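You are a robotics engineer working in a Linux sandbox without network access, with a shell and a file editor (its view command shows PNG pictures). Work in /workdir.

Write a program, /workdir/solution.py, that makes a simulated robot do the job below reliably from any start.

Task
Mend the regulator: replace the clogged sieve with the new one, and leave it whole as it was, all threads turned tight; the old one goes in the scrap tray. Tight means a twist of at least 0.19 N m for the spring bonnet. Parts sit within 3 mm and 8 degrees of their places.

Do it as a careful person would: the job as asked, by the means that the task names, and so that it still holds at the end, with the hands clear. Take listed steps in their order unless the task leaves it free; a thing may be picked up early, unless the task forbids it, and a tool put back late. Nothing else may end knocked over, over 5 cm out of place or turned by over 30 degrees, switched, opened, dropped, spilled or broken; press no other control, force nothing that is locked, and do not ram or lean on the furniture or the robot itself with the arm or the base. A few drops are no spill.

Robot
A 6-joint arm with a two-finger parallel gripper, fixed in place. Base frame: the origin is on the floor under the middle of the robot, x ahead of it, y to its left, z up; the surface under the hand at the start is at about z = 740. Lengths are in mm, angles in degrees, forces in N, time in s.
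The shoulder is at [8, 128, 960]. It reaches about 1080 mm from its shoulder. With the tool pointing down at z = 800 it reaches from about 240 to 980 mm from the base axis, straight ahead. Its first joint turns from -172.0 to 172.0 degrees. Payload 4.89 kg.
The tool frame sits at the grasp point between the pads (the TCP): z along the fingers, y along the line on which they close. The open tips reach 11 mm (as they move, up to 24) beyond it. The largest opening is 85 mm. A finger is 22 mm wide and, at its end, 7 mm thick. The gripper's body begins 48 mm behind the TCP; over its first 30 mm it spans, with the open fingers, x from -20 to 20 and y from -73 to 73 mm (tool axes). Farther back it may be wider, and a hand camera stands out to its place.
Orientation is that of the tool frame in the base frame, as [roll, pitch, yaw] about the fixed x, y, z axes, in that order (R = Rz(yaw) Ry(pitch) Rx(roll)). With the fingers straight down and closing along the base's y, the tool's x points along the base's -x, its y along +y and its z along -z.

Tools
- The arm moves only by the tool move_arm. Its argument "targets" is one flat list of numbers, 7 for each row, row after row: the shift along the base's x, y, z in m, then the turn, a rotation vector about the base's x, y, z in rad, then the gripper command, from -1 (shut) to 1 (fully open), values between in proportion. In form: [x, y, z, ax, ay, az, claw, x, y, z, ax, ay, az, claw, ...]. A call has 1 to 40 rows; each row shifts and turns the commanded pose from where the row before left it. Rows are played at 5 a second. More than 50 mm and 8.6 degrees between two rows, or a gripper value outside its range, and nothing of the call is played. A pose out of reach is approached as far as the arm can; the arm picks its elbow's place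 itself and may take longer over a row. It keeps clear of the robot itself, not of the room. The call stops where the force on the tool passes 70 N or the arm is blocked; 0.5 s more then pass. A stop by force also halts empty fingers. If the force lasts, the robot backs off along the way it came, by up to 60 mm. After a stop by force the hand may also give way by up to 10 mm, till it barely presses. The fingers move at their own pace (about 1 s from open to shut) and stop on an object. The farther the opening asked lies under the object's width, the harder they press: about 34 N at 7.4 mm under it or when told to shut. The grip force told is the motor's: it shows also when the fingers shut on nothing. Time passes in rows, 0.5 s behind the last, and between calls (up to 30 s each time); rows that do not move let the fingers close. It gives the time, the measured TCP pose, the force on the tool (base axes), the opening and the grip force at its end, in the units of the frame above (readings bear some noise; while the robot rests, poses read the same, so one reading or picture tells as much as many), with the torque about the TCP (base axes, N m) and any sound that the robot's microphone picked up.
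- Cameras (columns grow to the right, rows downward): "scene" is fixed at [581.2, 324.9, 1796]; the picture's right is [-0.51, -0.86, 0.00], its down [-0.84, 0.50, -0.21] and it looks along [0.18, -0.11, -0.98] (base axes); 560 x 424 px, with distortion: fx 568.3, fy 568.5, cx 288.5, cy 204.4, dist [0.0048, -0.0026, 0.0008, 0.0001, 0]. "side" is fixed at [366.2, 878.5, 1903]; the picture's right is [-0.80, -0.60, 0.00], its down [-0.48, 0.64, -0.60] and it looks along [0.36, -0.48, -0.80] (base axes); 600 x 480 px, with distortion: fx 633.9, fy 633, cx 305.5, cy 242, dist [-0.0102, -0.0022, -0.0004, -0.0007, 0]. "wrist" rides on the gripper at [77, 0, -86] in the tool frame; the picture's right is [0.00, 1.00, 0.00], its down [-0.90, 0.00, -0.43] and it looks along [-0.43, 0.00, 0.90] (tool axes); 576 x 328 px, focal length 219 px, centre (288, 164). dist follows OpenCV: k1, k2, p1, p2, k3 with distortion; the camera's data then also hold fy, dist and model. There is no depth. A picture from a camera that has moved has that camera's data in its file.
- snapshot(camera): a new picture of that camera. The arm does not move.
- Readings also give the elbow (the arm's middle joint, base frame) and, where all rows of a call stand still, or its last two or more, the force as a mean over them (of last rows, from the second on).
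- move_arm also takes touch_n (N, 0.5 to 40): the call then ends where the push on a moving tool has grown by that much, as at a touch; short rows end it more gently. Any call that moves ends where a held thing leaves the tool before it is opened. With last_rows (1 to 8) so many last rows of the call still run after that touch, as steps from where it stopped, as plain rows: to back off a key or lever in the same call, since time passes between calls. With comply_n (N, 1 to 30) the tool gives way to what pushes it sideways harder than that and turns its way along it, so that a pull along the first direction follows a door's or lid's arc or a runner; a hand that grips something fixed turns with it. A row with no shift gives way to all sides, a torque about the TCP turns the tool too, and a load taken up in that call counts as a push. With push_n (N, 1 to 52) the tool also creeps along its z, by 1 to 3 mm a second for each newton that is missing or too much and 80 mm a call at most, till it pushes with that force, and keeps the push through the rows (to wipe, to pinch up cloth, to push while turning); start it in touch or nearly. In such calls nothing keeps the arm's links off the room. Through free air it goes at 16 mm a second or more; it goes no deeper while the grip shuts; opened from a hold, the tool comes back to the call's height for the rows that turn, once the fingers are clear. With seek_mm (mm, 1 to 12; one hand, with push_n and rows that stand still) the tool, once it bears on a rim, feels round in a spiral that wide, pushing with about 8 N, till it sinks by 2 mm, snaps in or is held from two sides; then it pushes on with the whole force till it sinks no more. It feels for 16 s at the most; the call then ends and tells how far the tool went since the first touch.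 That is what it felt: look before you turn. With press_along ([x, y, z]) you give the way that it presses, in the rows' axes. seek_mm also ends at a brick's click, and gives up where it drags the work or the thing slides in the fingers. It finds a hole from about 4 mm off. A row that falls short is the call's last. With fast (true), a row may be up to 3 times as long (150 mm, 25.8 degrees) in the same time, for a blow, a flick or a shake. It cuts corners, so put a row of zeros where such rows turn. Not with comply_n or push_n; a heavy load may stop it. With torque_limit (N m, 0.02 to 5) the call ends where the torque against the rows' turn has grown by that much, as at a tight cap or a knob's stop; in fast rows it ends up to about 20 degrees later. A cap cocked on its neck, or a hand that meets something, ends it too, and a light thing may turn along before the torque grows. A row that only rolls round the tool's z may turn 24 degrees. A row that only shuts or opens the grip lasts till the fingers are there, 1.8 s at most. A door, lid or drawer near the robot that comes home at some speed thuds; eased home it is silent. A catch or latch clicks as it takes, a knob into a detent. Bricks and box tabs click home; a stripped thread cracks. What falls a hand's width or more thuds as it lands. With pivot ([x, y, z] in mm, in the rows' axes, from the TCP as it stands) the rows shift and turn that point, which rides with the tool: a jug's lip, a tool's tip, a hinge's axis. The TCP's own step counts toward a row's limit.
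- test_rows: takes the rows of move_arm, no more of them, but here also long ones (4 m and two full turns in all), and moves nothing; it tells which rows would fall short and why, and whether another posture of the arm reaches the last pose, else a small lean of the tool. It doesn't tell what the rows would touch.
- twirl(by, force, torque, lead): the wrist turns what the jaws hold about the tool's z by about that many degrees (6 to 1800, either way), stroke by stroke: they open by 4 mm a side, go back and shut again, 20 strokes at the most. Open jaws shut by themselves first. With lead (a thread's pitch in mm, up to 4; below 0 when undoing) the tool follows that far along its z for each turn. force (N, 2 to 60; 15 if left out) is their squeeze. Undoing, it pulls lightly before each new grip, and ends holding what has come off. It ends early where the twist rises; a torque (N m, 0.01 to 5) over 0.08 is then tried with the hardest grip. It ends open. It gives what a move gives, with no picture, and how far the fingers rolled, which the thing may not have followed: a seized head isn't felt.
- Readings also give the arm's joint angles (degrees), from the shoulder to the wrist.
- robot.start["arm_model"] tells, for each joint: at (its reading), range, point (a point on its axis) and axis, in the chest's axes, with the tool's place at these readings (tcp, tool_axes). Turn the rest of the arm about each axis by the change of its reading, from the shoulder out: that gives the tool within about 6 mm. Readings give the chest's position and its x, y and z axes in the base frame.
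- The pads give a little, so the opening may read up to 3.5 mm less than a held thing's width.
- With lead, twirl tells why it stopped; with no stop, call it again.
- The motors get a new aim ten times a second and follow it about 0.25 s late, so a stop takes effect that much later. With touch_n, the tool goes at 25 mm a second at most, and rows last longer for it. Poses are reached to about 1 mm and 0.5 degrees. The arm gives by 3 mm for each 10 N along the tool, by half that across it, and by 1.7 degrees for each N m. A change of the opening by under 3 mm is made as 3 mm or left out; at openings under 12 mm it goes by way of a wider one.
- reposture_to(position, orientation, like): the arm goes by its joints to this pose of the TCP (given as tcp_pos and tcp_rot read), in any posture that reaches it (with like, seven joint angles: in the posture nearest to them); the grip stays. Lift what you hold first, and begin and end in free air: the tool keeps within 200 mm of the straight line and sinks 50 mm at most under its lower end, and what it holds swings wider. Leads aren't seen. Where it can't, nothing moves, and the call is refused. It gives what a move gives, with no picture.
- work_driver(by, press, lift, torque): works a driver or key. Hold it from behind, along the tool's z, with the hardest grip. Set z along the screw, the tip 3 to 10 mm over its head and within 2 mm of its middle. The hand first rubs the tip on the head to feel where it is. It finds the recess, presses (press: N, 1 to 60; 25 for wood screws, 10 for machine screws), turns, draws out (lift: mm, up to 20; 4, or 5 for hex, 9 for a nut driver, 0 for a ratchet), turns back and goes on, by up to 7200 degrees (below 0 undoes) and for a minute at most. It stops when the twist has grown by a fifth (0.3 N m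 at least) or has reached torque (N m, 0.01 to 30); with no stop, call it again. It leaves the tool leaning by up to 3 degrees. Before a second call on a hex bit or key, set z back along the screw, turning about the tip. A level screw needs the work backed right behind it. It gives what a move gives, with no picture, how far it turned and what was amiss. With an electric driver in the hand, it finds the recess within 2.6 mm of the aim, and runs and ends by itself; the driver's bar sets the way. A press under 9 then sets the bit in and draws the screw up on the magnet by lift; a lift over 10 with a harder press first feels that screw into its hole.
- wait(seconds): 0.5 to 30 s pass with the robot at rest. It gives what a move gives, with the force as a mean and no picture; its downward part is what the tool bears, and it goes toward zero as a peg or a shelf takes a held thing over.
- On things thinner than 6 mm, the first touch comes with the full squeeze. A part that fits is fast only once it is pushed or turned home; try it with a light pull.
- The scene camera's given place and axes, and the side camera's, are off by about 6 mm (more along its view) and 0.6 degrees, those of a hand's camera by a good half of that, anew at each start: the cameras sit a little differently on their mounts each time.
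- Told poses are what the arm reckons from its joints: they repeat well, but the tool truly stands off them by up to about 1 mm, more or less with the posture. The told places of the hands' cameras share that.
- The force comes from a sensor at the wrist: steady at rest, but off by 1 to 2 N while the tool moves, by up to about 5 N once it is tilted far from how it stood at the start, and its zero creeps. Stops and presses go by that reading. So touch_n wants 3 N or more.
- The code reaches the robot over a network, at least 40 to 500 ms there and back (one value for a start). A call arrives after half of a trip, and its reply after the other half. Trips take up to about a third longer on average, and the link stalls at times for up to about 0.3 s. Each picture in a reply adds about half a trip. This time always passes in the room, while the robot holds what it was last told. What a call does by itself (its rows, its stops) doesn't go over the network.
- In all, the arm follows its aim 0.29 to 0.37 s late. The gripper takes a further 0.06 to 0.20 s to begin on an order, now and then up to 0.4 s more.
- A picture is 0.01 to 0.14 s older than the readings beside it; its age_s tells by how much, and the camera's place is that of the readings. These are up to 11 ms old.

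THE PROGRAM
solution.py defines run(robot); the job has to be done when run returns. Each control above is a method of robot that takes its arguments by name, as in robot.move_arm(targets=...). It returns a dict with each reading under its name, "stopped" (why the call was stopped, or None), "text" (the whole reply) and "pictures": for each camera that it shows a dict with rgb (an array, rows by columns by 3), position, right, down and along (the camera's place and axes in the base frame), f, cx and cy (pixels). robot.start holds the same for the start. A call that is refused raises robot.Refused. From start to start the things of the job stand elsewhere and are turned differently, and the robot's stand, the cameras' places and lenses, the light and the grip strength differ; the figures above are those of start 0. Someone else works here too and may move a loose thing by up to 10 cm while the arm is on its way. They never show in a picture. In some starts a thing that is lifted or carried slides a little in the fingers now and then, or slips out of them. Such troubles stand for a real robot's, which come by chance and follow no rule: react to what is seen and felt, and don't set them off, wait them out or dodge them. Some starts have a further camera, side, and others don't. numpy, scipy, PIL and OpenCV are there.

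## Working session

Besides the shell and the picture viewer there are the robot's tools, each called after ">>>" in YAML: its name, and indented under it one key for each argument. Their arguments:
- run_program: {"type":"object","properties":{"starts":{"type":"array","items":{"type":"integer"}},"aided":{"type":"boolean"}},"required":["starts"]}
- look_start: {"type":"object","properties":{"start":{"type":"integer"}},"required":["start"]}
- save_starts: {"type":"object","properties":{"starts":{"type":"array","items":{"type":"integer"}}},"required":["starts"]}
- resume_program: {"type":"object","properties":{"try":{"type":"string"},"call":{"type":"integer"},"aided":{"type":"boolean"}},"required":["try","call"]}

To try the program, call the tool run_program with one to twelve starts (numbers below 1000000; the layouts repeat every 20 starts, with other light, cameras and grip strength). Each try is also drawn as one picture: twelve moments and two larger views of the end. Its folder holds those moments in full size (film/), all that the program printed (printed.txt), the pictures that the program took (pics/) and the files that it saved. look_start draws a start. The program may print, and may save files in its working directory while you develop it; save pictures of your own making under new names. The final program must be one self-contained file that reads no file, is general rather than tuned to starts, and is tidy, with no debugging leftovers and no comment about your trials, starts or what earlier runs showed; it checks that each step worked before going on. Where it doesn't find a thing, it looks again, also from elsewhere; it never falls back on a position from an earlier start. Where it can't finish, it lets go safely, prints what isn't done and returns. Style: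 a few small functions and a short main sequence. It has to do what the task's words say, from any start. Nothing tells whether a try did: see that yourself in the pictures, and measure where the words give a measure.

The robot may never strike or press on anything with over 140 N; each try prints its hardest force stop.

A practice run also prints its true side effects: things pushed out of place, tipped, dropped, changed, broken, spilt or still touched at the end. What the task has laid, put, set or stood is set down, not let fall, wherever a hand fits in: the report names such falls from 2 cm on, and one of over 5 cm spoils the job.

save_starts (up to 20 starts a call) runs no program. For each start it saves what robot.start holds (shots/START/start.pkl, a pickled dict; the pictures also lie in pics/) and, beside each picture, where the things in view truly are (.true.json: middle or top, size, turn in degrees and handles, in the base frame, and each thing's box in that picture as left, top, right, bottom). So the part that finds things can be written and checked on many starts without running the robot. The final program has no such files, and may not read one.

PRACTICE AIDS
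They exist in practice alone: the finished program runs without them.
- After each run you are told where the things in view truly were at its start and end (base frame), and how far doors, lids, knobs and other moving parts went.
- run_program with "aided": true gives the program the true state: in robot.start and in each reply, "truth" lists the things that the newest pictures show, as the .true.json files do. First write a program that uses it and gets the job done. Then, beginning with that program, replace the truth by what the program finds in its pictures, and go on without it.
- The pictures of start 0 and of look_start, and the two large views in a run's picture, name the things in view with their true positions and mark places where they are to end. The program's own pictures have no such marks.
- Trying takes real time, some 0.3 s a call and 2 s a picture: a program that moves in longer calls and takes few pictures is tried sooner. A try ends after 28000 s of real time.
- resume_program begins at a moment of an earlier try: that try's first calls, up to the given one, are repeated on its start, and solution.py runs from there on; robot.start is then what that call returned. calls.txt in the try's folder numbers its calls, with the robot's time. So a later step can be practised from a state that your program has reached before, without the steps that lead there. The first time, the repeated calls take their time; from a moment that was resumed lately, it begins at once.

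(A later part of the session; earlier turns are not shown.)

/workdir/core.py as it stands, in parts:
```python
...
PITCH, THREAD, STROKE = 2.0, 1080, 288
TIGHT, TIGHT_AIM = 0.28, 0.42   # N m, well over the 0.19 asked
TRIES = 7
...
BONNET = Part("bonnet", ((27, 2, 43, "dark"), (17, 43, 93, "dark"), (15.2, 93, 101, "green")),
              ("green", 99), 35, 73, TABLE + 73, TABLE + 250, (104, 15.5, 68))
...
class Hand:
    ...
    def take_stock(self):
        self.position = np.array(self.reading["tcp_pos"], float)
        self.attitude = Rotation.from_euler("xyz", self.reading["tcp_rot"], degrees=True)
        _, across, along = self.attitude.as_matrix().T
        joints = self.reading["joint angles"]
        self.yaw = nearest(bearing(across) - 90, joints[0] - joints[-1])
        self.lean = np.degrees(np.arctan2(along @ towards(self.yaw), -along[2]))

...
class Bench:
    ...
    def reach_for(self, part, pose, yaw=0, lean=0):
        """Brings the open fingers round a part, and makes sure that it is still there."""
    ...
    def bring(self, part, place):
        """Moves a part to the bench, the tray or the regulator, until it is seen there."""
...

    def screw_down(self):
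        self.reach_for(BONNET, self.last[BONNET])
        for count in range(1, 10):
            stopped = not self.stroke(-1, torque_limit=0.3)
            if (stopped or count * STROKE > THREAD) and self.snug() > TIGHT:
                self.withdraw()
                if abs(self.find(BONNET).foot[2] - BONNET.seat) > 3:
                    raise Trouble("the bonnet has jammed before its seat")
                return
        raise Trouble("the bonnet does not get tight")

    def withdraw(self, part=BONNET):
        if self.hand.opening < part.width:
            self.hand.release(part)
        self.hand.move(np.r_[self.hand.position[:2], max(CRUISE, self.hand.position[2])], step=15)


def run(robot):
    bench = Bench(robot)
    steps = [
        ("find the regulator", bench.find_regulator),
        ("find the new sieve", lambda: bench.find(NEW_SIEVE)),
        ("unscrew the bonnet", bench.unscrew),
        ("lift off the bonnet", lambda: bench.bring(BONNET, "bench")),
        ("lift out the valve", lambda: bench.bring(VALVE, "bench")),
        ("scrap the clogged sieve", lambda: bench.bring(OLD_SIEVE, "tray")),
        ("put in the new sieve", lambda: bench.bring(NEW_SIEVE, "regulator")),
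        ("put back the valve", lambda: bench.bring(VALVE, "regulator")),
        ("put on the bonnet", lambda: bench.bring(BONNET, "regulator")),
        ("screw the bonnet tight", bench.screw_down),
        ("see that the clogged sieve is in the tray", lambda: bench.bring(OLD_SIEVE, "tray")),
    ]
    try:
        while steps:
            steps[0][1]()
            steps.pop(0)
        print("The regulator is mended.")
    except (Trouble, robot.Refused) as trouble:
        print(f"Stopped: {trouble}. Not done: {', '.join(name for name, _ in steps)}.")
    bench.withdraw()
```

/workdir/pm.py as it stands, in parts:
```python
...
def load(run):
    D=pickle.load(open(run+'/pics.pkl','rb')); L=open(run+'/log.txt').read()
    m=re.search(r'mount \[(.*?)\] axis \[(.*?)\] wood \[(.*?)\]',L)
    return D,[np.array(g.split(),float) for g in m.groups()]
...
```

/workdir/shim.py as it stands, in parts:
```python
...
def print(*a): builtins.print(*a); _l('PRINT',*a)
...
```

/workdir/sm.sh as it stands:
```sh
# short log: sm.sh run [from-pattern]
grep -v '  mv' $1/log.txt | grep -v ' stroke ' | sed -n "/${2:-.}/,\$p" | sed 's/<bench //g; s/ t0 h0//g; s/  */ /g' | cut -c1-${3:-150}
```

```bash
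cd /workdir; grep -H -E 'left the tool|slipped out' runs/*/log.txt runs/*/printed.txt 2>/dev/null | grep -v '^runs/0\(18\|19\|2[0-3]\)' | grep -E 'lower|slipped|mv' | cut -c1-190 | head -40; grep -H 'no longer where' runs/*/printed.txt | cut -c1-120 | grep -v '^runs/0\(18\|19\|2[0-3]\)'
```

```text
runs/015_start47/log.txt:      mv 432.1 NO [532.7, 355.7, 941.5] d [0. 0. 0.] y0 l-0.0 w 25.5 g 0.0 F [0.0, 0.0, -0.3] T 0.05 j7 23.7  stopped in row 10: the held thing left the tool; the co
runs/015_start47/log.txt: 432.1 #209 lower bonnet [728.8 289.7 885.5] 0 0.00 regulator TROUBLE stopped in row 10: the held thing left the tool; the commanded pose is now the measured one
runs/024_start52/log.txt:      mv 382.4 NO [534.7, 547.9, 899.9] d [ -0.1  -0.3 -90.1] y0 l-0.2 w 26.0 g 0.1 F [1.0, 0.2, -0.1] T -0.01 j7 38.3  stopped in row 8: the held thing left the too
runs/024_start52/log.txt: 382.4 #180 lower bonnet [679.2 590.2 886.4] 0 0.00 regulator TROUBLE stopped in row 8: the held thing left the tool; the commanded pose is now the measured one
runs/024_start67/log.txt:      mv 406.4 NO [691.8, 584.0, 865.1] d [ -0.5   0.4 -64.9] y60 l30.0 w 26.2 g 0.1 F [-1.3, 2.1, -1.0] T -0.15 j7 -27.2  stopped in row 7: the held thing left the 
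runs/024_start67/log.txt: 406.4 #169 lower new sieve [589.8 472.4 789.9] -61.34 30.00 bench TROUBLE stopped in row 7: the held thing left the tool; the commanded pose is now the measured one
runs/015_start47/printed.txt:Trying again: the bonnet is no longer where it was
runs/024_start67/printed.txt:Trying again: the new sieve is no longer where it was
```

```bash
cd /workdir; python3 - <<'E'
import re
s=open('core.py').read()
s=s.replace("TIGHT, TIGHT_AIM = 0.28, 0.42   # N m, well over the 0.19 asked","TIGHT, TIGHT_AIM = 0.27, 0.33   # N m, well over the 0.19 asked")
s=s.replace("""    def screw_down(self):
        self.reach_for(BONNET, self.last[BONNET])
""","""    def screw_down(self):
        self.bring(BONNET, "regulator")
        self.reach_for(BONNET, self.last[BONNET])
""")
s=s.replace("""        ("put on the bonnet", lambda: bench.bring(BONNET, "regulator")),
        ("screw the bonnet tight", bench.screw_down),
""","""        ("screw the bonnet on tight", bench.screw_down),
""")
s=s.replace("""    try:
        while steps:
            steps[0][1]()
            steps.pop(0)
        print("The regulator is mended.")
    except (Trouble, robot.Refused) as trouble:
        print(f"Stopped: {trouble}. Not done: {', '.join(name for name, _ in steps)}.")
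    bench.withdraw()""","""    while steps and bench.attempt(*steps[0]):
        steps.pop(0)
    print(f"Not done: {', '.join(name for name, _ in steps)}." if steps else "The regulator is mended.")""")
s=s.replace("""

def run(robot):""","""
    def attempt(self, name, step):
        \"\"\"Gives a step two tries, and leaves the hand open and clear if it fails.\"\"\"
        for _ in range(2):
            try:
                step()
                return True
            except (Trouble, self.robot.Refused) as trouble:
                print(f"Could not {name}: {trouble}.")
                self.hand.take_stock()
                self.withdraw()
        return False


def run(robot):""")
open('core.py','w').write(s)
E
cat core.py shim.py > solution.py; python3 -c "import solution" && rm -f log.txt; grep -h 'g 0.1 ' runs/024_*/log.txt | grep ' l0.0\| l-0.0' | grep -o ' T [-0-9.]*' | sort | uniq -c
```

```text
     50  T -0.01
     17  T -0.02
      7  T -0.03
      2  T -0.04
     66  T 0.0
     78  T 0.01
     49  T 0.02
     25  T 0.03
      5  T 0.04
      2  T 0.05
```

>>> run_program:
  starts: [100,101,102,103,104,105,106,107,108,109,110,111]
  aided: true

```text
start 100: the program ran to its end; ended at 520 s after 248 calls; force stops 0; side effects: none; picture: runs/025_start100/film.png
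truly, at the start (base frame, mm): new sieve middle [849.0, 489.0, 762.0], turned -90.0 degrees; spring bonnet middle [780.0, 290.0, 865.0], turned -90.0 degrees; scrap top [750.0, 10.0, 744.0], turned -90.0 degrees
truly, at the end (base frame, mm): new sieve middle [780.0, 290.0, 814.0], turned -179.0 degrees; spring bonnet middle [780.0, 290.0, 865.0], turned -100.0 degrees; clogged sieve middle [749.0, 11.0, 766.0], turned -90.0 degrees; scrap top [750.0, 10.0, 744.0], turned -90.0 degrees; scrap tray middle [750.0, 10.0, 755.0], turned -90.0 degrees; yellow parts bin middle [1070.0, -190.0, 770.0], turned -90.0 degrees
The regulator is mended.

start 101: the program ran to its end; ended at 538 s after 284 calls; force stops 0; side effects: none; picture: runs/025_start101/film.png
truly, at the start (base frame, mm): new sieve middle [737.0, 724.0, 762.0], turned -175.0 degrees; spring bonnet middle [730.0, 440.0, 865.0], turned -90.0 degrees; scrap top [700.0, 160.0, 744.0], turned -90.0 degrees
truly, at the end (base frame, mm): new sieve middle [806.0, 720.0, 762.0], turned -176.0 degrees; slip ring middle [581.0, 324.0, 789.0], turned -90.0 degrees; spring plate middle [581.0, 324.0, 828.0], turned -90.0 degrees; spring bonnet middle [587.0, 440.0, 792.0], turned -91.0 degrees; clogged sieve middle [705.0, 160.0, 766.0], turned -90.0 degrees; scrap top [700.0, 160.0, 744.0], turned -90.0 degrees; regulator leaflet middle [1019.0, 542.0, 873.0], turned -80.0 degrees; blue parts bin middle [1020.0, 920.0, 770.0], turned -90.0 degrees
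Trying again: the new sieve is no longer where it was
Trying again: the arm fell short
Trying again: the arm fell short
Trying again: the arm fell short
Trying again: the arm fell short
Trying again: the arm fell short
Trying again: the arm fell short
Could not put in the new sieve: the new sieve would not go to the regulator.
Trying again: the arm fell short
Trying again: the arm fell short
Trying again: the arm fell short
Trying again: the arm fell short
Trying again: the arm fell short
Trying again: the arm fell short
Trying again: the arm fell short
Could not put in the new sieve: the new sieve would not go to the regulator.
Not done: put in the new sieve, put back the valve, screw the bonnet on tight, see that the clogged sieve is in the tray.

start 102: the program ran to its end; ended at 479 s after 226 calls; force stops 0; side effects: none; picture: runs/025_start102/film.png
truly, at the start (base frame, mm): new sieve middle [634.0, 567.0, 762.0], turned -115.0 degrees; spring bonnet middle [680.0, 390.0, 865.0], turned -90.0 degrees; scrap top [650.0, 110.0, 744.0], turned -90.0 degrees
truly, at the end (base frame, mm): new sieve middle [680.0, 390.0, 814.0], turned -114.0 degrees; spring bonnet middle [680.0, 390.0, 865.0], turned -85.0 degrees; clogged sieve middle [650.0, 111.0, 766.0], turned -90.0 degrees; scrap top [650.0, 110.0, 744.0], turned -90.0 degrees; scrap tray middle [650.0, 110.0, 755.0], turned -90.0 degrees; yellow parts bin middle [970.0, -90.0, 770.0], turned -90.0 degrees
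The regulator is mended.

start 103: the program ran to its end; ended at 507 s after 295 calls; force stops 2, the hardest at 70 N; side effects: none; picture: runs/025_start103/film.png
truly, at the start (base frame, mm): new sieve middle [539.0, 440.0, 762.0], turned -80.0 degrees; spring bonnet middle [680.0, 290.0, 865.0], turned -90.0 degrees; scrap top [650.0, 10.0, 744.0], turned -90.0 degrees
truly, at the end (base frame, mm): new sieve middle [539.0, 440.0, 762.0], turned -80.0 degrees; spring bonnet middle [680.0, 290.0, 871.0], turned -112.0 degrees; scrap top [650.0, 10.0, 744.0], turned -90.0 degrees; regulator leaflet middle [919.0, 371.0, 873.0], turned -102.0 degrees; scrap tray middle [650.0, 10.0, 755.0], turned -90.0 degrees
Trying again: stopped in row 8: the held thing left the tool; the commanded pose is now the measured one
Trying again: stopped in row 8: the held thing left the tool; the commanded pose is now the measured one
Trying again: stopped in row 8: the held thing left the tool; the commanded pose is now the measured one
Trying again: stopped in row 8: the held thing left the tool; the commanded pose is now the measured one
Trying again: stopped in row 8: the held thing left the tool; the commanded pose is now the measured one
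Trying again: stopped in row 8: the held thing left the tool; the commanded pose is now the measured one
Trying again: stopped in row 6: the held thing left the tool; the commanded pose is now the measured one
Could not lift off the bonnet: the bonnet would not go to the bench.
Trying again: stopped in row 8: the held thing left the tool; the commanded pose is now the measured one
Trying again: stopped in row 8: the held thing left the tool; the commanded pose is now the measured one
Trying again: stopped in row 8: the held thing left the tool; the commanded pose is now the measured one
Trying again: stopped in row 8: the held thing left the tool; the commanded pose is now the measured one
Trying again: stopped in row 8: the held thing left the tool; the commanded pose is now the measured one
Trying again: stopped in row 5: the held thing left the tool; the commanded pose is now the measured one
Trying again: stopped in row 8: the held thing left the tool; the commanded pose is now the measured one
Could not lift off the bonnet: the bonnet would not go to the bench.
Not done: lift off the bonnet, lift out the valve, scrap the clogged sieve, put in the new sieve, put back the valve, screw the bonnet on tight, see that the clogged sieve is in the tray.

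start 104: the program ran to its end; ended at 502 s after 222 calls; force stops 0; side effects: none; picture: runs/025_start104/film.png
truly, at the start (base frame, mm): new sieve middle [688.0, 526.0, 762.0], turned -65.0 degrees; spring bonnet middle [730.0, 390.0, 865.0], turned -90.0 degrees; scrap top [700.0, 110.0, 744.0], turned -90.0 degrees
truly, at the end (base frame, mm): new sieve middle [730.0, 390.0, 814.0], turned -66.0 degrees; spring bonnet middle [730.0, 390.0, 865.0], turned -95.0 degrees; clogged sieve middle [698.0, 108.0, 766.0], turned -90.0 degrees; scrap top [700.0, 110.0, 744.0], turned -90.0 degrees; scrap tray middle [700.0, 110.0, 755.0], turned -90.0 degrees; regulator leaflet middle [947.0, 415.0, 873.0], turned -103.0 degrees; yellow parts bin middle [1020.0, -90.0, 770.0], turned -90.0 degrees
The regulator is mended.

start 105: the program ran to its end; ended at 522 s after 241 calls; force stops 0; side effects: none; picture: runs/025_start105/film.png
truly, at the start (base frame, mm): new sieve middle [712.0, 624.0, 762.0], turned 141.0 degrees; spring bonnet middle [730.0, 390.0, 865.0], turned -90.0 degrees; scrap top [700.0, 110.0, 744.0], turned -90.0 degrees; scrap tray middle [700.0, 110.0, 755.0], turned -90.0 degrees
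truly, at the end (base frame, mm): new sieve middle [730.0, 390.0, 814.0], turned 24.0 degrees; spring bonnet middle [730.0, 390.0, 865.0], turned -99.0 degrees; clogged sieve middle [700.0, 111.0, 766.0], turned -90.0 degrees; scrap top [700.0, 110.0, 744.0], turned -90.0 degrees; scrap tray middle [700.0, 110.0, 755.0], turned -90.0 degrees; regulator leaflet middle [971.0, 370.0, 873.0], turned -73.0 degrees; yellow parts bin middle [1020.0, -90.0, 770.0], turned -90.0 degrees
The regulator is mended.

start 106: the program ran to its end; ended at 463 s after 233 calls; force stops 0; side effects: none; picture: runs/025_start106/film.png
truly, at the start (base frame, mm): new sieve middle [483.0, 246.0, 762.0], turned -130.0 degrees; spring bonnet middle [680.0, 290.0, 865.0], turned -90.0 degrees; scrap top [650.0, 10.0, 744.0], turned -90.0 degrees
truly, at the end (base frame, mm): new sieve middle [680.0, 290.0, 814.0], turned -138.0 degrees; spring bonnet middle [680.0, 290.0, 865.0], turned -98.0 degrees; clogged sieve middle [648.0, 11.0, 766.0], turned -90.0 degrees; scrap top [650.0, 10.0, 744.0], turned -90.0 degrees; scrap tray middle [650.0, 10.0, 755.0], turned -90.0 degrees; yellow parts bin middle [970.0, -190.0, 770.0], turned -90.0 degrees; regulator leaflet middle [909.0, 362.0, 873.0], turned -82.0 degrees
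The regulator is mended.

start 107: the program ran to its end; ended at 549 s after 265 calls; force stops 0; side effects: none; picture: runs/025_start107/film.png
truly, at the start (base frame, mm): new sieve middle [766.0, 602.0, 762.0], turned -114.0 degrees; spring bonnet middle [730.0, 290.0, 865.0], turned -90.0 degrees; scrap top [700.0, 10.0, 744.0], turned -90.0 degrees
truly, at the end (base frame, mm): new sieve middle [730.0, 290.0, 814.0], turned 144.0 degrees; spring bonnet middle [730.0, 290.0, 865.0], turned -108.0 degrees; clogged sieve middle [701.0, 10.0, 766.0], turned -90.0 degrees; scrap top [700.0, 10.0, 744.0], turned -90.0 degrees; scrap tray middle [700.0, 10.0, 755.0], turned -90.0 degrees; yellow parts bin middle [1020.0, -190.0, 770.0], turned -90.0 degrees
The regulator is mended.

start 108: the program ran to its end; ended at 565 s after 241 calls; force stops 0; side effects: none; picture: runs/025_start108/film.png
truly, at the start (base frame, mm): new sieve middle [573.0, 696.0, 762.0], turned 85.0 degrees; spring bonnet middle [780.0, 340.0, 865.0], turned -90.0 degrees; scrap top [750.0, 60.0, 744.0], turned -90.0 degrees
truly, at the end (base frame, mm): new sieve middle [780.0, 340.0, 814.0], turned -46.0 degrees; spring bonnet middle [780.0, 340.0, 865.0], turned -85.0 degrees; clogged sieve middle [751.0, 60.0, 766.0], turned -90.0 degrees; scrap top [750.0, 60.0, 744.0], turned -90.0 degrees; scrap tray middle [750.0, 60.0, 755.0], turned -90.0 degrees; regulator leaflet middle [1023.0, 337.0, 873.0], turned -77.0 degrees; yellow parts bin middle [1070.0, -140.0, 770.0], turned -90.0 degrees
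The regulator is mended.

start 109: the program ran to its end; ended at 514 s after 225 calls; force stops 0; side effects: none; picture: runs/025_start109/film.png
truly, at the start (base frame, mm): new sieve middle [605.0, 608.0, 762.0], turned -44.0 degrees; spring bonnet middle [680.0, 390.0, 865.0], turned -90.0 degrees; scrap top [650.0, 110.0, 744.0], turned -90.0 degrees; scrap tray middle [650.0, 110.0, 755.0], turned -90.0 degrees
truly, at the end (base frame, mm): new sieve middle [680.0, 390.0, 814.0], turned -45.0 degrees; spring bonnet middle [680.0, 390.0, 865.0], turned -86.0 degrees; clogged sieve middle [649.0, 111.0, 766.0], turned -90.0 degrees; scrap top [650.0, 110.0, 744.0], turned -90.0 degrees; scrap tray middle [650.0, 110.0, 755.0], turned -90.0 degrees; regulator leaflet middle [911.0, 401.0, 873.0], turned -78.0 degrees; yellow parts bin middle [970.0, -90.0, 770.0], turned -90.0 degrees
The regulator is mended.

start 110: the program ran to its end; ended at 536 s after 242 calls; force stops 0; side effects: none; picture: runs/025_start110/film.png
truly, at the start (base frame, mm): new sieve middle [633.0, 781.0, 762.0], turned 168.0 degrees; spring bonnet middle [680.0, 490.0, 865.0], turned -90.0 degrees; scrap top [650.0, 210.0, 744.0], turned -90.0 degrees
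truly, at the end (base frame, mm): new sieve middle [680.0, 490.0, 814.0], turned 45.0 degrees; spring bonnet middle [680.0, 490.0, 865.0], turned -87.0 degrees; clogged sieve middle [651.0, 210.0, 766.0], turned -90.0 degrees; scrap top [650.0, 210.0, 744.0], turned -90.0 degrees; scrap tray middle [650.0, 210.0, 755.0], turned -90.0 degrees; regulator leaflet middle [962.0, 481.0, 873.0], turned -70.0 degrees; yellow parts bin middle [970.0, 10.0, 770.0], turned -90.0 degrees
The regulator is mended.

start 111: the program ran to its end; ended at 472 s after 228 calls; force stops 0; side effects: none; picture: runs/025_start111/film.png
truly, at the start (base frame, mm): new sieve middle [516.0, 395.0, 762.0], turned 5.0 degrees; spring bonnet middle [680.0, 390.0, 865.0], turned -90.0 degrees; scrap top [650.0, 110.0, 744.0], turned -90.0 degrees; scrap tray middle [650.0, 110.0, 755.0], turned -90.0 degrees
truly, at the end (base frame, mm): new sieve middle [680.0, 390.0, 814.0], turned 3.0 degrees; spring bonnet middle [680.0, 390.0, 865.0], turned -87.0 degrees; clogged sieve middle [652.0, 112.0, 766.0], turned -90.0 degrees; scrap top [650.0, 110.0, 744.0], turned -90.0 degrees; scrap tray middle [650.0, 110.0, 755.0], turned -90.0 degrees; yellow parts bin middle [970.0, -90.0, 770.0], turned -90.0 degrees
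The regulator is mended.
```

```bash
cd /workdir; grep -n -A16 'astray bonnet' runs/025_start103/log.txt | head -75 | cut -c1-175; echo; ./sm.sh runs/025_start101 'no longer' | head -12;  grep -m1 -B4 'fell short' runs/025_start101/log.txt | cut -c1-200
```

```text
29:  58.3 #39 astray bonnet <regulator [679.6 290.1 813. ] t0 h0> -> [0.4 0.8] share 0.92 pic 15
30-      mv 59.7 ok [679.6, 290.2, 886.1] d [0.  0.  0.1] y0 l0.0 w 55.2 g 0.0 F [0.0, 0.1, -0.7] T 0.02 j7 13.8  
31-      mv 60.9 ok [680.3, 290.7, 886.1] d [0.  0.2 0. ] y0 l0.0 w 55.2 g 0.1 F [0.2, -0.4, -0.8] T 0.02 j7 13.8  
32-      mv 63.2 ok [680.5, 290.6, 886.1] d [ 0.2 -0.1  0. ] y-130 l0.0 w 55.2 g 0.0 F [-0.1, -0.2, 0.9] T 0.01 j7 144.2  
33-      mv 65.2 ok [680.7, 290.4, 886.2] d [ 0.2 -0.2  0.1] y-130 l0.0 w 36.1 g 24.3 F [0.8, -0.9, 1.2] T 0.0 j7 144.1  
34-      mv 69.2 ok [681.1, 289.5, 887.8] d [ 0.4 -0.9 -0. ] y158 l0.0 w 34.7 g 22.3 F [1.7, -2.4, -0.3] T -0.03 j7 -143.8  
35-  69.2 #44 stroke 1 -> True 
36-      mv 70.8 ok [680.3, 290.2, 887.8] d [-0.8  0.7  0. ] y158 l0.0 w 55.7 g 0.1 F [0.1, -0.2, -0.4] T 0.0 j7 -143.8  
37-      mv 72.0 ok [680.3, 290.2, 887.8] d [ 0.  -0.3  0. ] y158 l0.0 w 55.7 g 0.0 F [0.0, -0.2, -0.5] T 0.01 j7 -143.8  
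38-      mv 76.0 ok [680.6, 291.2, 887.5] d [ 0.3  1.  -0.3] y-130 l0.0 w 55.7 g 0.1 F [0.1, -0.7, 0.8] T -0.01 j7 144.2  
39-      mv 78.0 ok [680.9, 290.8, 887.7] d [ 0.3 -0.4  0.2] y-130 l0.0 w 36.1 g 23.7 F [1.4, -2.3, 1.3] T 0.0 j7 144.2  
40-      mv 82.0 ok [681.3, 289.6, 889.4] d [ 0.4 -1.2  0.1] y158 l0.0 w 36.1 g 24.5 F [0.7, -5.3, -0.5] T -0.02 j7 -144.2  
41-  82.0 #49 stroke 1 -> True 
42-      mv 84.0 ok [681.3, 289.5, 889.4] d [ 0.  -0.1  0. ] y158 l0.0 w 55.2 g 0.0 F [-0.3, -0.7, -0.5] T 0.0 j7 -144.5  
43-      mv 85.1 ok [679.3, 292.3, 889.6] d [-1.   1.8  0.2] y158 l0.0 w 55.2 g 0.0 F [0.7, -0.1, -0.5] T 0.01 j7 -143.7  
44-      mv 89.1 ok [679.3, 292.1, 889.5] d [ 0.  -0.2 -0.1] y-130 l0.0 w 55.2 g 0.1 F [-0.3, 0.4, -0.1] T 0.0 j7 144.1  
45-      mv 91.1 ok [680.9, 290.6, 889.7] d [ 1.6 -1.5  0.2] y-130 l0.0 w 35.6 g 24.0 F [3.6, -2.8, 0.0] T 0.01 j7 144.0  
--
74: 148.2 #79 astray bonnet <regulator [679.8 290.3 818.4] t0 h0> -> [0.1 0.4] share 0.93 pic 19
75-      mv 150.4 ok [680.1, 289.9, 892.0] d [ 0.  -1.   0.1] y0 l0.0 w 35.6 g 24.9 F [0.2, -3.2, 0.9] T 0.03 j7 13.8  
76-      mv 152.6 NO [680.2, 290.3, 980.0] d [  0.1   0.4 -10. ] y0 l-0.3 w 26.5 g 0.4 F [-0.1, -0.9, 0.4] T 0.01 j7 13.8  stopped in row 8: the held thing left the tool; the 
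77- 152.6 #81 lower bonnet [538.3 292.  813.6] 0 0.00 bench TROUBLE stopped in row 8: the held thing left the tool; the commanded pose is now the measured one
78-      mv 153.7 ok [680.1, 290.2, 979.9] d [-0.1 -0.1 -0.1] y0 l-0.3 w 55.7 g 0.0 F [-0.3, -0.7, 0.6] T 0.01 j7 13.8  
79-      mv 154.7 ok [680.1, 290.2, 979.9] d [0. 0. 0.] y0 l-0.3 w 55.7 g 0.1 F [-0.4, -0.8, 0.4] T 0.02 j7 13.8  
80-PRINT Trying again: stopped in row 8: the held thing left the tool; the commanded pose is now the measured one
81-      mv 157.7 ok [680.4, 290.2, 980.2] d [ 0.1 -0.3  0.3] y70 l0.0 w 85.1 g 0.0 F [0.1, -0.5, -0.7] T 0.02 j7 -56.4  
82-      mv 158.9 ok [679.7, 291.1, 961.6] d [-0.6  0.6 -0.4] y70 l0.0 w 85.1 g 0.1 F [-0.5, -0.4, 0.0] T 0.03 j7 -56.2  
83-      mv 162.1 ok [681.2, 289.4, 961.8] d [ 0.9 -1.1 -0.2] y0 l0.0 w 85.1 g 0.0 F [-0.1, -0.3, -0.3] T 0.02 j7 14.0  
84- 162.1 #88 seated bonnet -> <regulator [680.  290.3 818. ] t0 h0> L 0.98 pic 21 ERR [ 0.   0.3 -1. ] tilt 0
85-      mv 164.4 ok [680.9, 289.4, 1099.2] d [-0.3  0.  -0.8] y-0 l-0.0 w 85.1 g 0.0 F [-0.1, -0.6, -0.5] T 0.01 j7 13.9  
86-      mv 166.6 ok [510.6, 290.9, 1100.5] d [0.3 0.4 0.5] y0 l0.0 w 85.1 g 0.0 F [0.3, -0.5, -0.5] T 0.03 j7 18.1  
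87- 166.6 #91 free_spot -> [538. 292. 740.] 
88-      mv 169.0 ok [680.1, 290.1, 1100.5] d [ 0.1 -0.2  0. ] y0 l0.0 w 55.2 g 0.0 F [-0.5, 0.2, -0.5] T 0.03 j7 13.9  
89-      mv 170.9 ok [680.4, 289.7, 959.6] d [ 0.4 -0.6 -0.4] y0 l0.0 w 55.2 g 0.2 F [0.4, -0.7, -0.5] T 0.02 j7 13.9  
90-      mv 174.7 ok [679.5, 289.6, 890.8] d [-0.5 -0.7 -0.2] y0 l0.0 w 55.2 g 0.0 F [0.0, -0.5, 0.6] T 0.03 j7 13.9 {'touch_n': 8} 
91: 174.7 #95 astray bonnet <regulator [680.  290.3 818. ] t0 h0> -> [0.1 0.3] share 0.92 pic 23
92-      mv 177.0 ok [679.5, 289.6, 891.0] d [0.  0.  0.2] y0 l0.0 w 35.6 g 23.7 F [0.3, -0.7, 0.9] T 0.02 j7 13.9  
93-      mv 179.0 NO [680.5, 289.9, 981.0] d [ 1.   0.3 -9. ] y-0 l0.1 w 26.5 g 0.1 F [0.0, -0.4, -0.1] T 0.02 j7 13.9  stopped in row 8: the held thing left the tool; the com
94- 179.0 #97 lower bonnet [537.5 292.  813. ] 0 0.00 bench TROUBLE stopped in row 8: the held thing left the tool; the commanded pose is now the measured one
95-      mv 180.2 ok [680.4, 289.7, 981.4] d [-0.1 -0.2  0.4] y-0 l0.1 w 55.2 g 0.1 F [1.0, -0.6, -0.5] T 0.02 j7 13.9  
96-      mv 181.2 ok [680.4, 289.7, 981.4] d [0. 0. 0.] y-0 l0.1 w 55.2 g 0.1 F [0.9, -0.6, -0.5] T 0.02 j7 13.9  
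97-PRINT Trying again: stopped in row 8: the held thing left the tool; the commanded pose is now the measured one
98-      mv 184.2 ok [680.3, 291.2, 980.8] d [ 0.   0.7 -0.6] y70 l0.0 w 85.1 g 0.1 F [0.7, -0.5, 0.4] T 0.03 j7 -56.1  
99-      mv 185.4 ok [680.3, 289.6, 961.9] d [ 0.  -0.9 -0.1] y70 l0.0 w 85.1 g 0.1 F [0.3, -0.7, 0.2] T 0.03 j7 -56.1  
100-      mv 188.6 ok [680.2, 290.7, 962.0] d [-0.1  0.2  0. ] y0 l0.0 w 85.1 g 0.1 F [0.0, -1.2, 0.5] T 0.01 j7 13.8  
101- 188.6 #104 seated bonnet -> <regulator [679.9 290.4 818. ] t0 h0> L 0.98 pic 25 ERR [-0.1  0.4 -1. ] tilt 0
102-      mv 190.8 ok [680.4, 291.0, 1100.0] d [0.2 0.3 0. ] y0 l-0.1 w 85.1 g 0.0 F [-0.4, -0.5, -0.3] T 0.02 j7 13.7  
103-      mv 193.0 ok [509.9, 290.4, 1099.8] d [-0.4 -0.1 -0.2] y0 l0.0 w 85.1 g 0.1 F [0.3, 0.5, 1.1] T 0.02 j7 18.3  
104- 193.0 #107 free_spot -> [538. 292. 740.] 
105-      mv 196.2 ok [680.4, 290.3, 1100.0] d [ 0.5 -0.1  0.2] y0 l0.0 w 55.2 g 0.1 F [-0.3, -0.3, -0.1] T 0.02 j7 13.7  
106-      mv 198.1 ok [679.4, 290.4, 960.5] d [-0.5 -0.   0.5] y0 l0.0 w 55.2 g 0.0 F [0.6, -0.3, 0.9] T 0.02 j7 13.7  
107-      mv 201.9 ok [679.4, 290.4, 890.2] d [-0.5 -0.  -0.8] y0 l0.0 w 55.2 g 0.1 F [0.0, -0.4, 0.6] T 0.03 j7 13.7 {'touch_n': 8} 
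108: 201.9 #111 astray bonnet <regulator [679.9 290.4 818. ] t0 h0> -> [0.3 0.4] share 0.89 pic 27
109-      mv 203.9 ok [679.4, 289.9, 890.6] d [ 0.  -0.5  0.4] y0 l0.0 w 35.6 g 23.2 F [0.1, -2.9, 1.2] T 0.02 j7 13.7  
110-      mv 206.0 NO [679.7, 291.0, 978.9] d [  0.3   1.1 -11.1] y0 l-0.0 w 26.5 g 0.0 F [0.5, -1.1, -0.4] T 0.01 j7 13.7  stopped in row 8: the held thing left the tool; the
111- 206.0 #113 lower bonnet [537.5 292.  812.6] 0 0.00 bench TROUBLE stopped in row 8: the held thing left the tool; the commanded pose is now the measured one
112-      mv 207.5 ok [679.8, 291.0, 978.9] d [0.1 0.  0. ] y0 l-0.0 w 55.2 g 0.1 F [0.7, -1.3, -0.3] T 0.01 j7 13.7  
113-      mv 208.5 ok [679.8, 291.0, 978.9] d [0. 0. 0.] y0 l-0.0 w 55.2 g 0.0 F [0.7, -1.3, -0.4] T 0.0 j7 13.7  
114-PRINT Trying again: stopped in row 8: the held thing left the tool; the commanded pose is now the measured one
115-      mv 211.5 ok [679.9, 290.9, 979.1] d [-0.4  0.4  0.2] y70 l0.0 w 85.1 g 0.1 F [0.1, -0.2, -0.2] T 0.01 j7 -56.0  
116-      mv 212.7 ok [679.9, 291.1, 961.9] d [-0.4  0.6 -0.1] y70 l0.0 w 85.1 g 0.1 F [0.7, -0.2, 0.7] T 0.04 j7 -55.9  
117-      mv 215.9 ok [679.8, 289.5, 962.2] d [-0.5 -1.   0.2] y0 l0.0 w 85.1 g 0.0 F [0.3, -0.7, 1.0] T 0.03 j7 13.7  
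118- 215.9 #120 seated bonnet -> <regulator [680.  290.2 818. ] t0 h0> L 0.99 pic 29 ERR [-0.   0.2 -1. ] tilt 0
119-      mv 218.2 ok [680.1, 289.8, 1099.7] d [ 0.3  0.3 -0.3] y0 l-0.0 w 85.1 g 0.1 F [-0.4, -0.8, 0.3] T 0.02 j7 13.7  
120-      mv 220.3 ok [510.2, 290.7, 1100.0] d [-0.1  0.2  0. ] y0 l0.0 w 85.1 g 0.1 F [-0.6, -0.1, -0.1] T 0.02 j7 18.3  
121- 220.3 #123 free_spot -> [538. 292. 740.] 
122-      mv 222.8 ok [680.3, 289.2, 1099.9] d [ 0.3 -1.  -0.1] y0 l0.0 w 55.2 g 0.0 F [0.0, -0.5, -0.3] T 0.02 j7 13.4  
123-      mv 224.7 ok [679.7, 290.9, 959.8] d [-0.3  0.7 -0.2] y0 l0.0 w 55.2 g 0.0 F [0.7, -1.2, 0.4] T 0.03 j7 13.6  
124-      mv 228.5 ok [679.8, 289.6, 891.6] d [-0.2 -0.6  0.6] y0 l0.0 w 55.2 g 0.0 F [0.4, -0.3, 0.1] T 0.03 j7 13.5 {'touch_n': 8} 
125: 228.5 #127 astray bonnet <regulator [680.  290.2 818. ] t0 h0> -> [0.2 0.7] share 0.92 pic 31
126-      mv 230.8 ok [679.7, 289.7, 891.7] d [-0.1  0.1  0.1] y0 l0.0 w 35.6 g 24.1 F [0.2, -0.4, 0.3] T 0.04 j7 13.5  
127-      mv 232.8 NO [680.1, 289.7, 980.2] d [ 0.4  0.  -9.8] y0 l-0.0 w 26.5 g 0.0 F [0.1, -0.7, 0.3] T 0.01 j7 13.5  stopped in row 8: the held thing left the tool; the com
128- 232.8 #129 lower bonnet [537.7 292.  813.7] 0 0.00 bench TROUBLE stopped in row 8: the held thing left the tool; the commanded pose is now the measured one
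129-      mv 234.0 ok [680.0, 289.8, 980.2] d [-0.1  0.1  0. ] y0 l-0.0 w 55.2 g 0.0 F [-0.2, -0.2, 0.3] T 0.01 j7 13.7  
130-      mv 235.0 ok [680.0, 289.8, 980.2] d [0. 0. 0.] y0 l-0.0 w 55.2 g 0.0 F [-0.4, -0.2, -0.1] T 0.02 j7 13.7  

 298.6 #144 reach_for new sieve [738.8 723.5 740. ]> 44.40 30 TROUBLE the new sieve is no longer where it was
PRINT Trying again: the new sieve is no longer where it was
 304.9 #147 confirm new sieve [738.8 723.5 740. ]> 960.00 -> None 
 313.8 #152 seated new sieve -> None 
 323.2 #157 confirm new sieve [809.5 719.8 740. ]> 1100.00 -> [808. 720.5 740. ]> L 0.84 pic 42 ERR [2. 0.5 0. ] tilt 0
 327.2 #160 confirm new sieve [808. 720.5 740. ]> 960.00 -> None 
 339.7 #167 confirm new sieve [809. 722. 740.]> 1100.00 -> [808. 720.8 740. ]> L 0.85 pic 46 ERR [2. 0.8 0. ] tilt 0
 343.7 #170 confirm new sieve [808. 720.8 740. ]> 960.00 -> [808.5 719. 740. ]> L 0.83 pic 47 ERR [ 2.5 -1. 0. ] tilt 0
 343.7 #170 search new sieve [738.8 723.5 740. ] -> [808.5 719. 740. ]> L 0.83 pic 47 ERR [ 2.5 -1. 0. ] tilt 0
 348.5 #173 free_spot -> [522. 216. 740.] 
 353.8 #175 reach_for new sieve [808.5 719. 740. ]> 21.65 30 TROUBLE the arm fell short
PRINT Trying again: the arm fell short
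      mv 348.5 ok [560.4, 438.9, 1100.4] d [ 0.3 -0.4  0.4] y0 l0.0 w 85.2 g 0.0 F [0.3, 0.3, -0.6] T 0.01 j7 29.4  
 348.5 #173 free_spot -> [522. 216. 740.] 
      mv 350.8 ok [635.4, 566.2, 1100.7] d [-0.4  0.8  0.3] y22 l30.0 w 55.2 g 0.1 F [0.3, 0.2, -0.2] T -0.06 j7 13.8  
      mv 353.8 NO [784.6, 697.9, 977.9] d [-23.9 -21.1  17.9] y22 l30.2 w 55.2 g 0.1 F [0.1, 1.2, -0.1] T -0.12 j7 14.2  
 353.8 #175 reach_for new sieve <bench [808.5 719.  740. ] t0 h0> 21.65 30 TROUBLE the arm fell short
```

```bash
cd /workdir; sed -n 46,66p runs/025_start103/log.txt | cut -c1-165; grep -n -E 'F \[[^]]*, -?[0-9]{2,}\.[0-9]\]' runs/025_start103/log.txt | cut -c1-220 | head; echo; for s in 100 102 104; do grep -B4 ' unscrew ' runs/025_start$s/log.txt | head -2| cut -c1-165; done
```

```text
      mv 95.1 ok [680.1, 290.0, 891.3] d [-0.8 -0.6 -0. ] y158 l0.0 w 35.2 g 23.4 F [0.1, -6.5, 2.1] T -0.03 j7 -143.5  
  95.1 #54 stroke 1 -> True 
      mv 97.1 ok [680.1, 289.9, 891.3] d [ 0.  -0.1  0. ] y158 l0.0 w 55.7 g 0.1 F [0.4, -0.5, -0.2] T 0.02 j7 -143.7  
      mv 98.2 ok [679.7, 292.0, 890.3] d [-0.6  1.5 -1. ] y158 l0.0 w 55.7 g 0.0 F [0.0, -0.4, 0.3] T 0.02 j7 -143.5  
      mv 102.2 ok [679.3, 292.4, 890.1] d [-0.4  0.4 -0.2] y-130 l0.0 w 55.7 g 0.0 F [0.0, -0.3, 0.3] T 0.02 j7 144.2  
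      mv 104.0 ok [681.1, 291.0, 890.5] d [ 1.8 -1.4  0.4] y-130 l0.0 w 35.6 g 26.8 F [2.8, -3.7, 0.5] T 0.04 j7 144.2  
      mv 108.0 ok [680.1, 291.0, 892.7] d [-1.   0.   0.6] y158 l0.0 w 35.6 g 26.1 F [-0.4, -5.4, 2.1] T 0.0 j7 -143.6  
 108.0 #59 stroke 1 -> True 
      mv 110.0 ok [680.1, 291.0, 892.7] d [0. 0. 0.] y158 l0.0 w 55.2 g 0.0 F [-0.1, -0.2, 0.3] T 0.03 j7 -143.7  
      mv 111.2 ok [680.2, 292.2, 892.0] d [-0.1  1.7 -0.7] y158 l0.0 w 54.7 g 0.0 F [0.5, -0.3, 0.2] T 0.02 j7 -143.9  
      mv 115.2 ok [680.1, 292.0, 892.2] d [-0.1 -0.2  0.2] y-130 l0.0 w 55.2 g 0.0 F [0.1, -0.6, 0.0] T 0.02 j7 143.9  
      mv 116.9 ok [680.4, 291.7, 892.3] d [ 0.3 -0.3  0.1] y-130 l0.0 w 35.6 g 25.3 F [1.5, -2.2, 0.0] T 0.02 j7 143.9  
      mv 121.0 ok [679.7, 291.3, 892.9] d [-0.7 -0.4 -1. ] y158 l0.0 w 35.6 g 24.3 F [-0.7, -5.2, -0.4] T 0.01 j7 -144.4  
 121.0 #64 stroke 1 -> True 
      mv 123.0 ok [680.4, 292.1, 900.1] d [0.7 0.8 0.2] y158 l0.0 w 35.6 g 24.3 F [0.0, -1.2, -1.1] T 0.01 j7 -144.3 {'touch_n': 7} 
      mv 124.8 ok [679.6, 291.0, 893.2] d [-0.1 -0.3  0.3] y158 l0.0 w 35.2 g 24.2 F [-0.3, -1.4, -0.1] T 0.02 j7 -144.3  
      mv 126.6 ok [679.1, 291.5, 893.1] d [-0.5  0.5 -0.1] y158 l0.0 w 55.7 g 0.1 F [-0.4, -0.2, 0.5] T 0.02 j7 -144.2  
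      mv 128.6 ok [679.3, 291.2, 960.4] d [ 0.2 -0.3  0.4] y158 l0.0 w 55.7 g 0.1 F [0.1, -0.6, -0.9] T 0.0 j7 -144.3  
 128.6 #68 unscrew -> None 
      mv 132.3 ok [680.4, 290.2, 961.6] d [ 0.1 -0.3 -0.4] y70 l0.0 w 85.1 g 0.0 F [-0.3, -0.1, -0.3] T 0.02 j7 -56.1  
      mv 135.6 ok [680.4, 290.2, 961.7] d [ 0.1 -0.3 -0.3] y0 l0.0 w 85.1 g 0.1 F [0.2, -0.2, -0.5] T 0.01 j7 13.5  

      mv 122.3 ok [780.0, 290.4, 900.5] d [0.1 0.1 0.1] y156 l0.0 w 36.0 g 28.2 F [0.4, 0.1, -1.1] T -0.04 j7 -144.0 {'touch_n': 7} 
      mv 124.0 ok [779.7, 290.4, 893.7] d [-0.2  0.1  0.3] y156 l0.0 w 36.0 g 27.7 F [0.8, 0.2, -0.4] T 0.02 j7 -144.0  
      mv 124.5 ok [680.3, 389.4, 899.9] d [ 0.1 -0.3  0. ] y166 l0.0 w 36.0 g 28.5 F [-0.8, -0.1, -1.1] T -0.02 j7 -143.8 {'touch_n': 7} 
      mv 126.3 ok [679.4, 390.3, 892.5] d [-0.8  0.6 -0.4] y166 l0.0 w 36.0 g 29.8 F [-1.1, -0.5, -2.3] T 0.03 j7 -143.8  
      mv 131.7 ok [729.4, 389.0, 900.6] d [-0.5 -0.9  0.1] y164 l0.0 w 35.8 g 21.5 F [-0.4, 0.0, -0.8] T -0.02 j7 -144.1 {'touch_n': 7} 
      mv 133.6 ok [730.2, 389.9, 893.7] d [0.3 0.  0.2] y164 l0.0 w 35.8 g 20.9 F [0.0, 0.1, -0.7] T 0.0 j7 -144.1  
```

```bash
cd /workdir; grep -n 'force' runs/025_start103/log.txt | cut -c1-240 | head -4; python3 - <<'E'
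import glob,pickle
for f in sorted(glob.glob('runs/02[45]_*')):
    P=pickle.load(open(f+'/pics.pkl','rb'))
    y=[(t['yaw'],t['centre'][2]) for p in P for t in p['truth'] if t['name']=='spring bonnet']
    out=[]
    for v in y:
        if not out or v!=out[-1]: out.append(v)
    print(f[5:],' '.join(f'{a:.0f}@{b:.0f}' for a,b in out))
E
```

```text
178:      mv 313.3 NO [678.6, 289.7, 913.8] d [ -1.4  -0.4 -76.2] y-0 l-0.8 w 35.2 g 23.7 F [0.6, 0.6, -4.0] T 0.05 j7 13.9  stopped in row 6: the force on the tool passed its limit at 70 N (the 
179: 313.3 #177 lower bonnet [538.2 292.  812.4] 0 0.00 bench TROUBLE stopped in row 6: the force on the tool passed its limit at 70 N (the readings are from after the stop); the commanded pose is now the measured one
284:      mv 475.0 NO [678.4, 289.9, 926.9] d [ -0.9   0.  -63.1] y0 l-0.1 w 35.6 g 23.6 F [0.5, 0.2, -1.0] T -0.01 j7 13.7  stopped in row 7: the force on the tool passed its limit at 70 N (the 
285: 475.0 #275 lower bonnet [537.6 292.  814. ] 0 0.00 bench TROUBLE stopped in row 7: the force on the tool passed its limit at 70 N (the readings are from after the stop); the commanded pose is now the measured one
024_start45 -90@865 -88@871 -88@792 -88@871 -89@865
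024_start47 -90@865 -88@871 -88@792 -89@871 -90@865
024_start52 -90@865 -94@871 -92@792 -89@792 -90@871 -93@865
024_start58 -90@865 -93@871 -91@792 -91@871 -94@865
024_start60 -90@865 -111@871 -113@792 -114@871 -112@865
024_start67 -90@865 -102@871 -101@792
025_start100 -90@865 -104@871 -104@792 -104@871 -100@865
025_start101 -90@865 -91@871 -91@792
025_start102 -90@865 -90@871 -90@792 -90@871 -85@865
025_start103 -90@865 -111@871 -113@871 -112@871 -113@871 -112@871 -113@871 -112@871
025_start104 -90@865 -95@871 -93@792 -92@871 -95@865
025_start105 -90@865 -103@871 -103@792 -103@871 -99@865
025_start106 -90@865 -99@871 -99@792 -99@871 -98@865
025_start107 -90@865 -109@871 -110@792 -111@871 -108@865
025_start108 -90@865 -90@871 -90@792 -90@871 -85@865
025_start109 -90@865 -90@871 -90@792 -90@871 -86@865
025_start110 -90@865 -91@871 -91@792 -90@871 -87@865
025_start111 -90@865 -89@871 -89@792 -90@871 -87@865
```

```bash
cd /workdir; python3 - <<'E'
import pickle, numpy as np, cv2
P=pickle.load(open('runs/025_start103/pics.pkl','rb'))
for i in (14,15,17,19,21,23,25): print(i,P[i]['t'],[(t['name'],t.get('centre'),t.get('tilt')) for t in P[i]['truth'] if t['name'] not in('scrap','regulator leaflet','scrap tray')])
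def crop(i,pt,s=40,z=5):
    p=P[i]['pic']; d=np.array(pt)-p['position']; u=d@p['right']/(d@p['along'])*p['f']+p['cx']; v=d@p['down']/(d@p['along'])*p['f']+p['cy']
    im=cv2.getRectSubPix(p['rgb'],(2*s,2*s),(float(u),float(v)))
    im=cv2.resize(im,(400,400),interpolation=cv2.INTER_CUBIC); cv2.putText(im,str(i),(5,20),0,0.7,(255,0,0),2); return im
ims=[crop(i,(680,290,865),110) for i in (15,19,21,23,27,len(P)-1)]
cv2.imwrite('v/a.png',np.vstack([np.hstack(ims[:3]),np.hstack(ims[3:])])[...,::-1])
E
grep -E '^(7[6-9]|8[0-2]|17[5-7])\b' runs/025_start103/calls.txt | cut -c1-200
```

```text
14 52.1 [('new sieve', [539.0, 440.0, 762.0], 0), ('spring bonnet', [680.0, 290.0, 865.0], 0)]
15 58.3 [('new sieve', [539.0, 440.0, 762.0], 0), ('spring bonnet', [680.0, 290.0, 865.0], 0)]
17 135.6 [('new sieve', [539.0, 440.0, 762.0], 0), ('spring bonnet', [680.0, 290.0, 871.0], 0)]
19 148.2 [('new sieve', [539.0, 440.0, 762.0], 0), ('spring bonnet', [680.0, 290.0, 871.0], 0)]
21 162.1 [('new sieve', [539.0, 440.0, 762.0], 0), ('spring bonnet', [680.0, 290.0, 871.0], 0)]
23 174.7 [('new sieve', [539.0, 440.0, 762.0], 0), ('spring bonnet', [680.0, 290.0, 871.0], 0)]
25 188.6 [('new sieve', [539.0, 440.0, 762.0], 0), ('spring bonnet', [680.0, 290.0, 871.0], 0)]
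76 142.4 s move_arm
77 144.4 s move_arm
78 148.2 s move_arm
79 148.3 s snapshot
80 150.4 s move_arm
81 152.6 s move_arm
82 153.7 s move_arm
175 309.5 s snapshot
176 311.6 s move_arm
177 313.3 s move_arm
```

View /workdir/v/a.png

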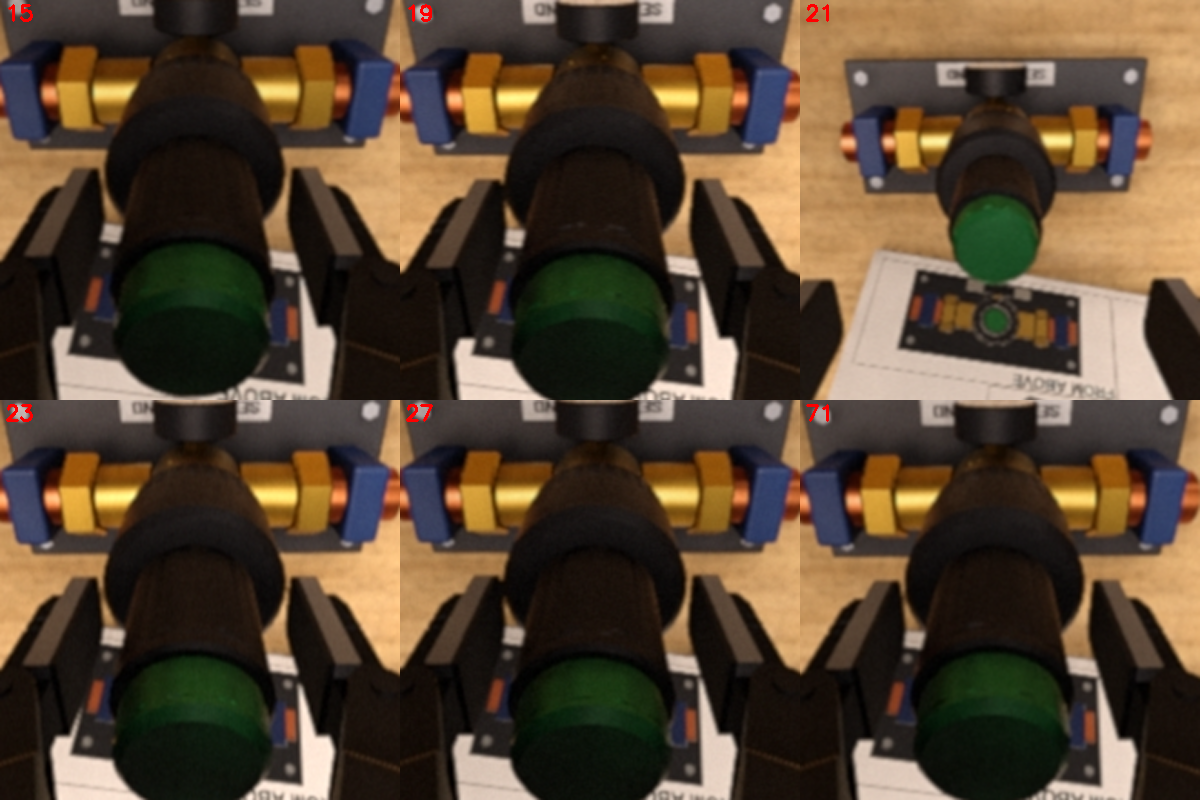

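```bash
cd /workdir; python3 - <<'E'
import pickle, numpy as np
from scipy.spatial.transform import Rotation as R
from scipy.optimize import least_squares
s=pickle.load(open('shots/0/start.pkl','rb')); m=s['arm_model']
print(m)
E
```

```text
{'at': [21.94, 0.47, 0.0, 83.76, 84.27, 90.01, 22.0], 'range': [[-170.0, 170.0], [-95.0, 112.0], [0.0, 0.0], [2.0, 164.0], [-66.0, 273.0], [-170.0, 170.0], [-175.0, 175.0]], 'point': [[60.0, 0.0, 0.0], [8.4, 128.0, 0.0], [8.4, 128.0, 0.0], [60.6, 7.8, 425.0], [422.4, 153.6, 464.4], [374.9, 271.3, 464.4], [467.7, 308.7, 364.5]], 'axis': [[0.0, 0.0, 1.0], [-0.3737, 0.9275, 0.0], [0.0, 0.0, 0.0], [-0.3737, 0.9275, 0.0], [0.3737, -0.9275, 0.0], [-0.9275, -0.3737, -0.0008], [0.0008, 0.0002, -1.0]], 'slides': [False, False, False, False, False, False, False], 'tcp': [467.9, 308.8, 222.4], 'tool_axes': [[-1.0, 0.001, -0.0008], [0.001, 1.0, 0.0002], [0.0008, 0.0002, -1.0]]}
```

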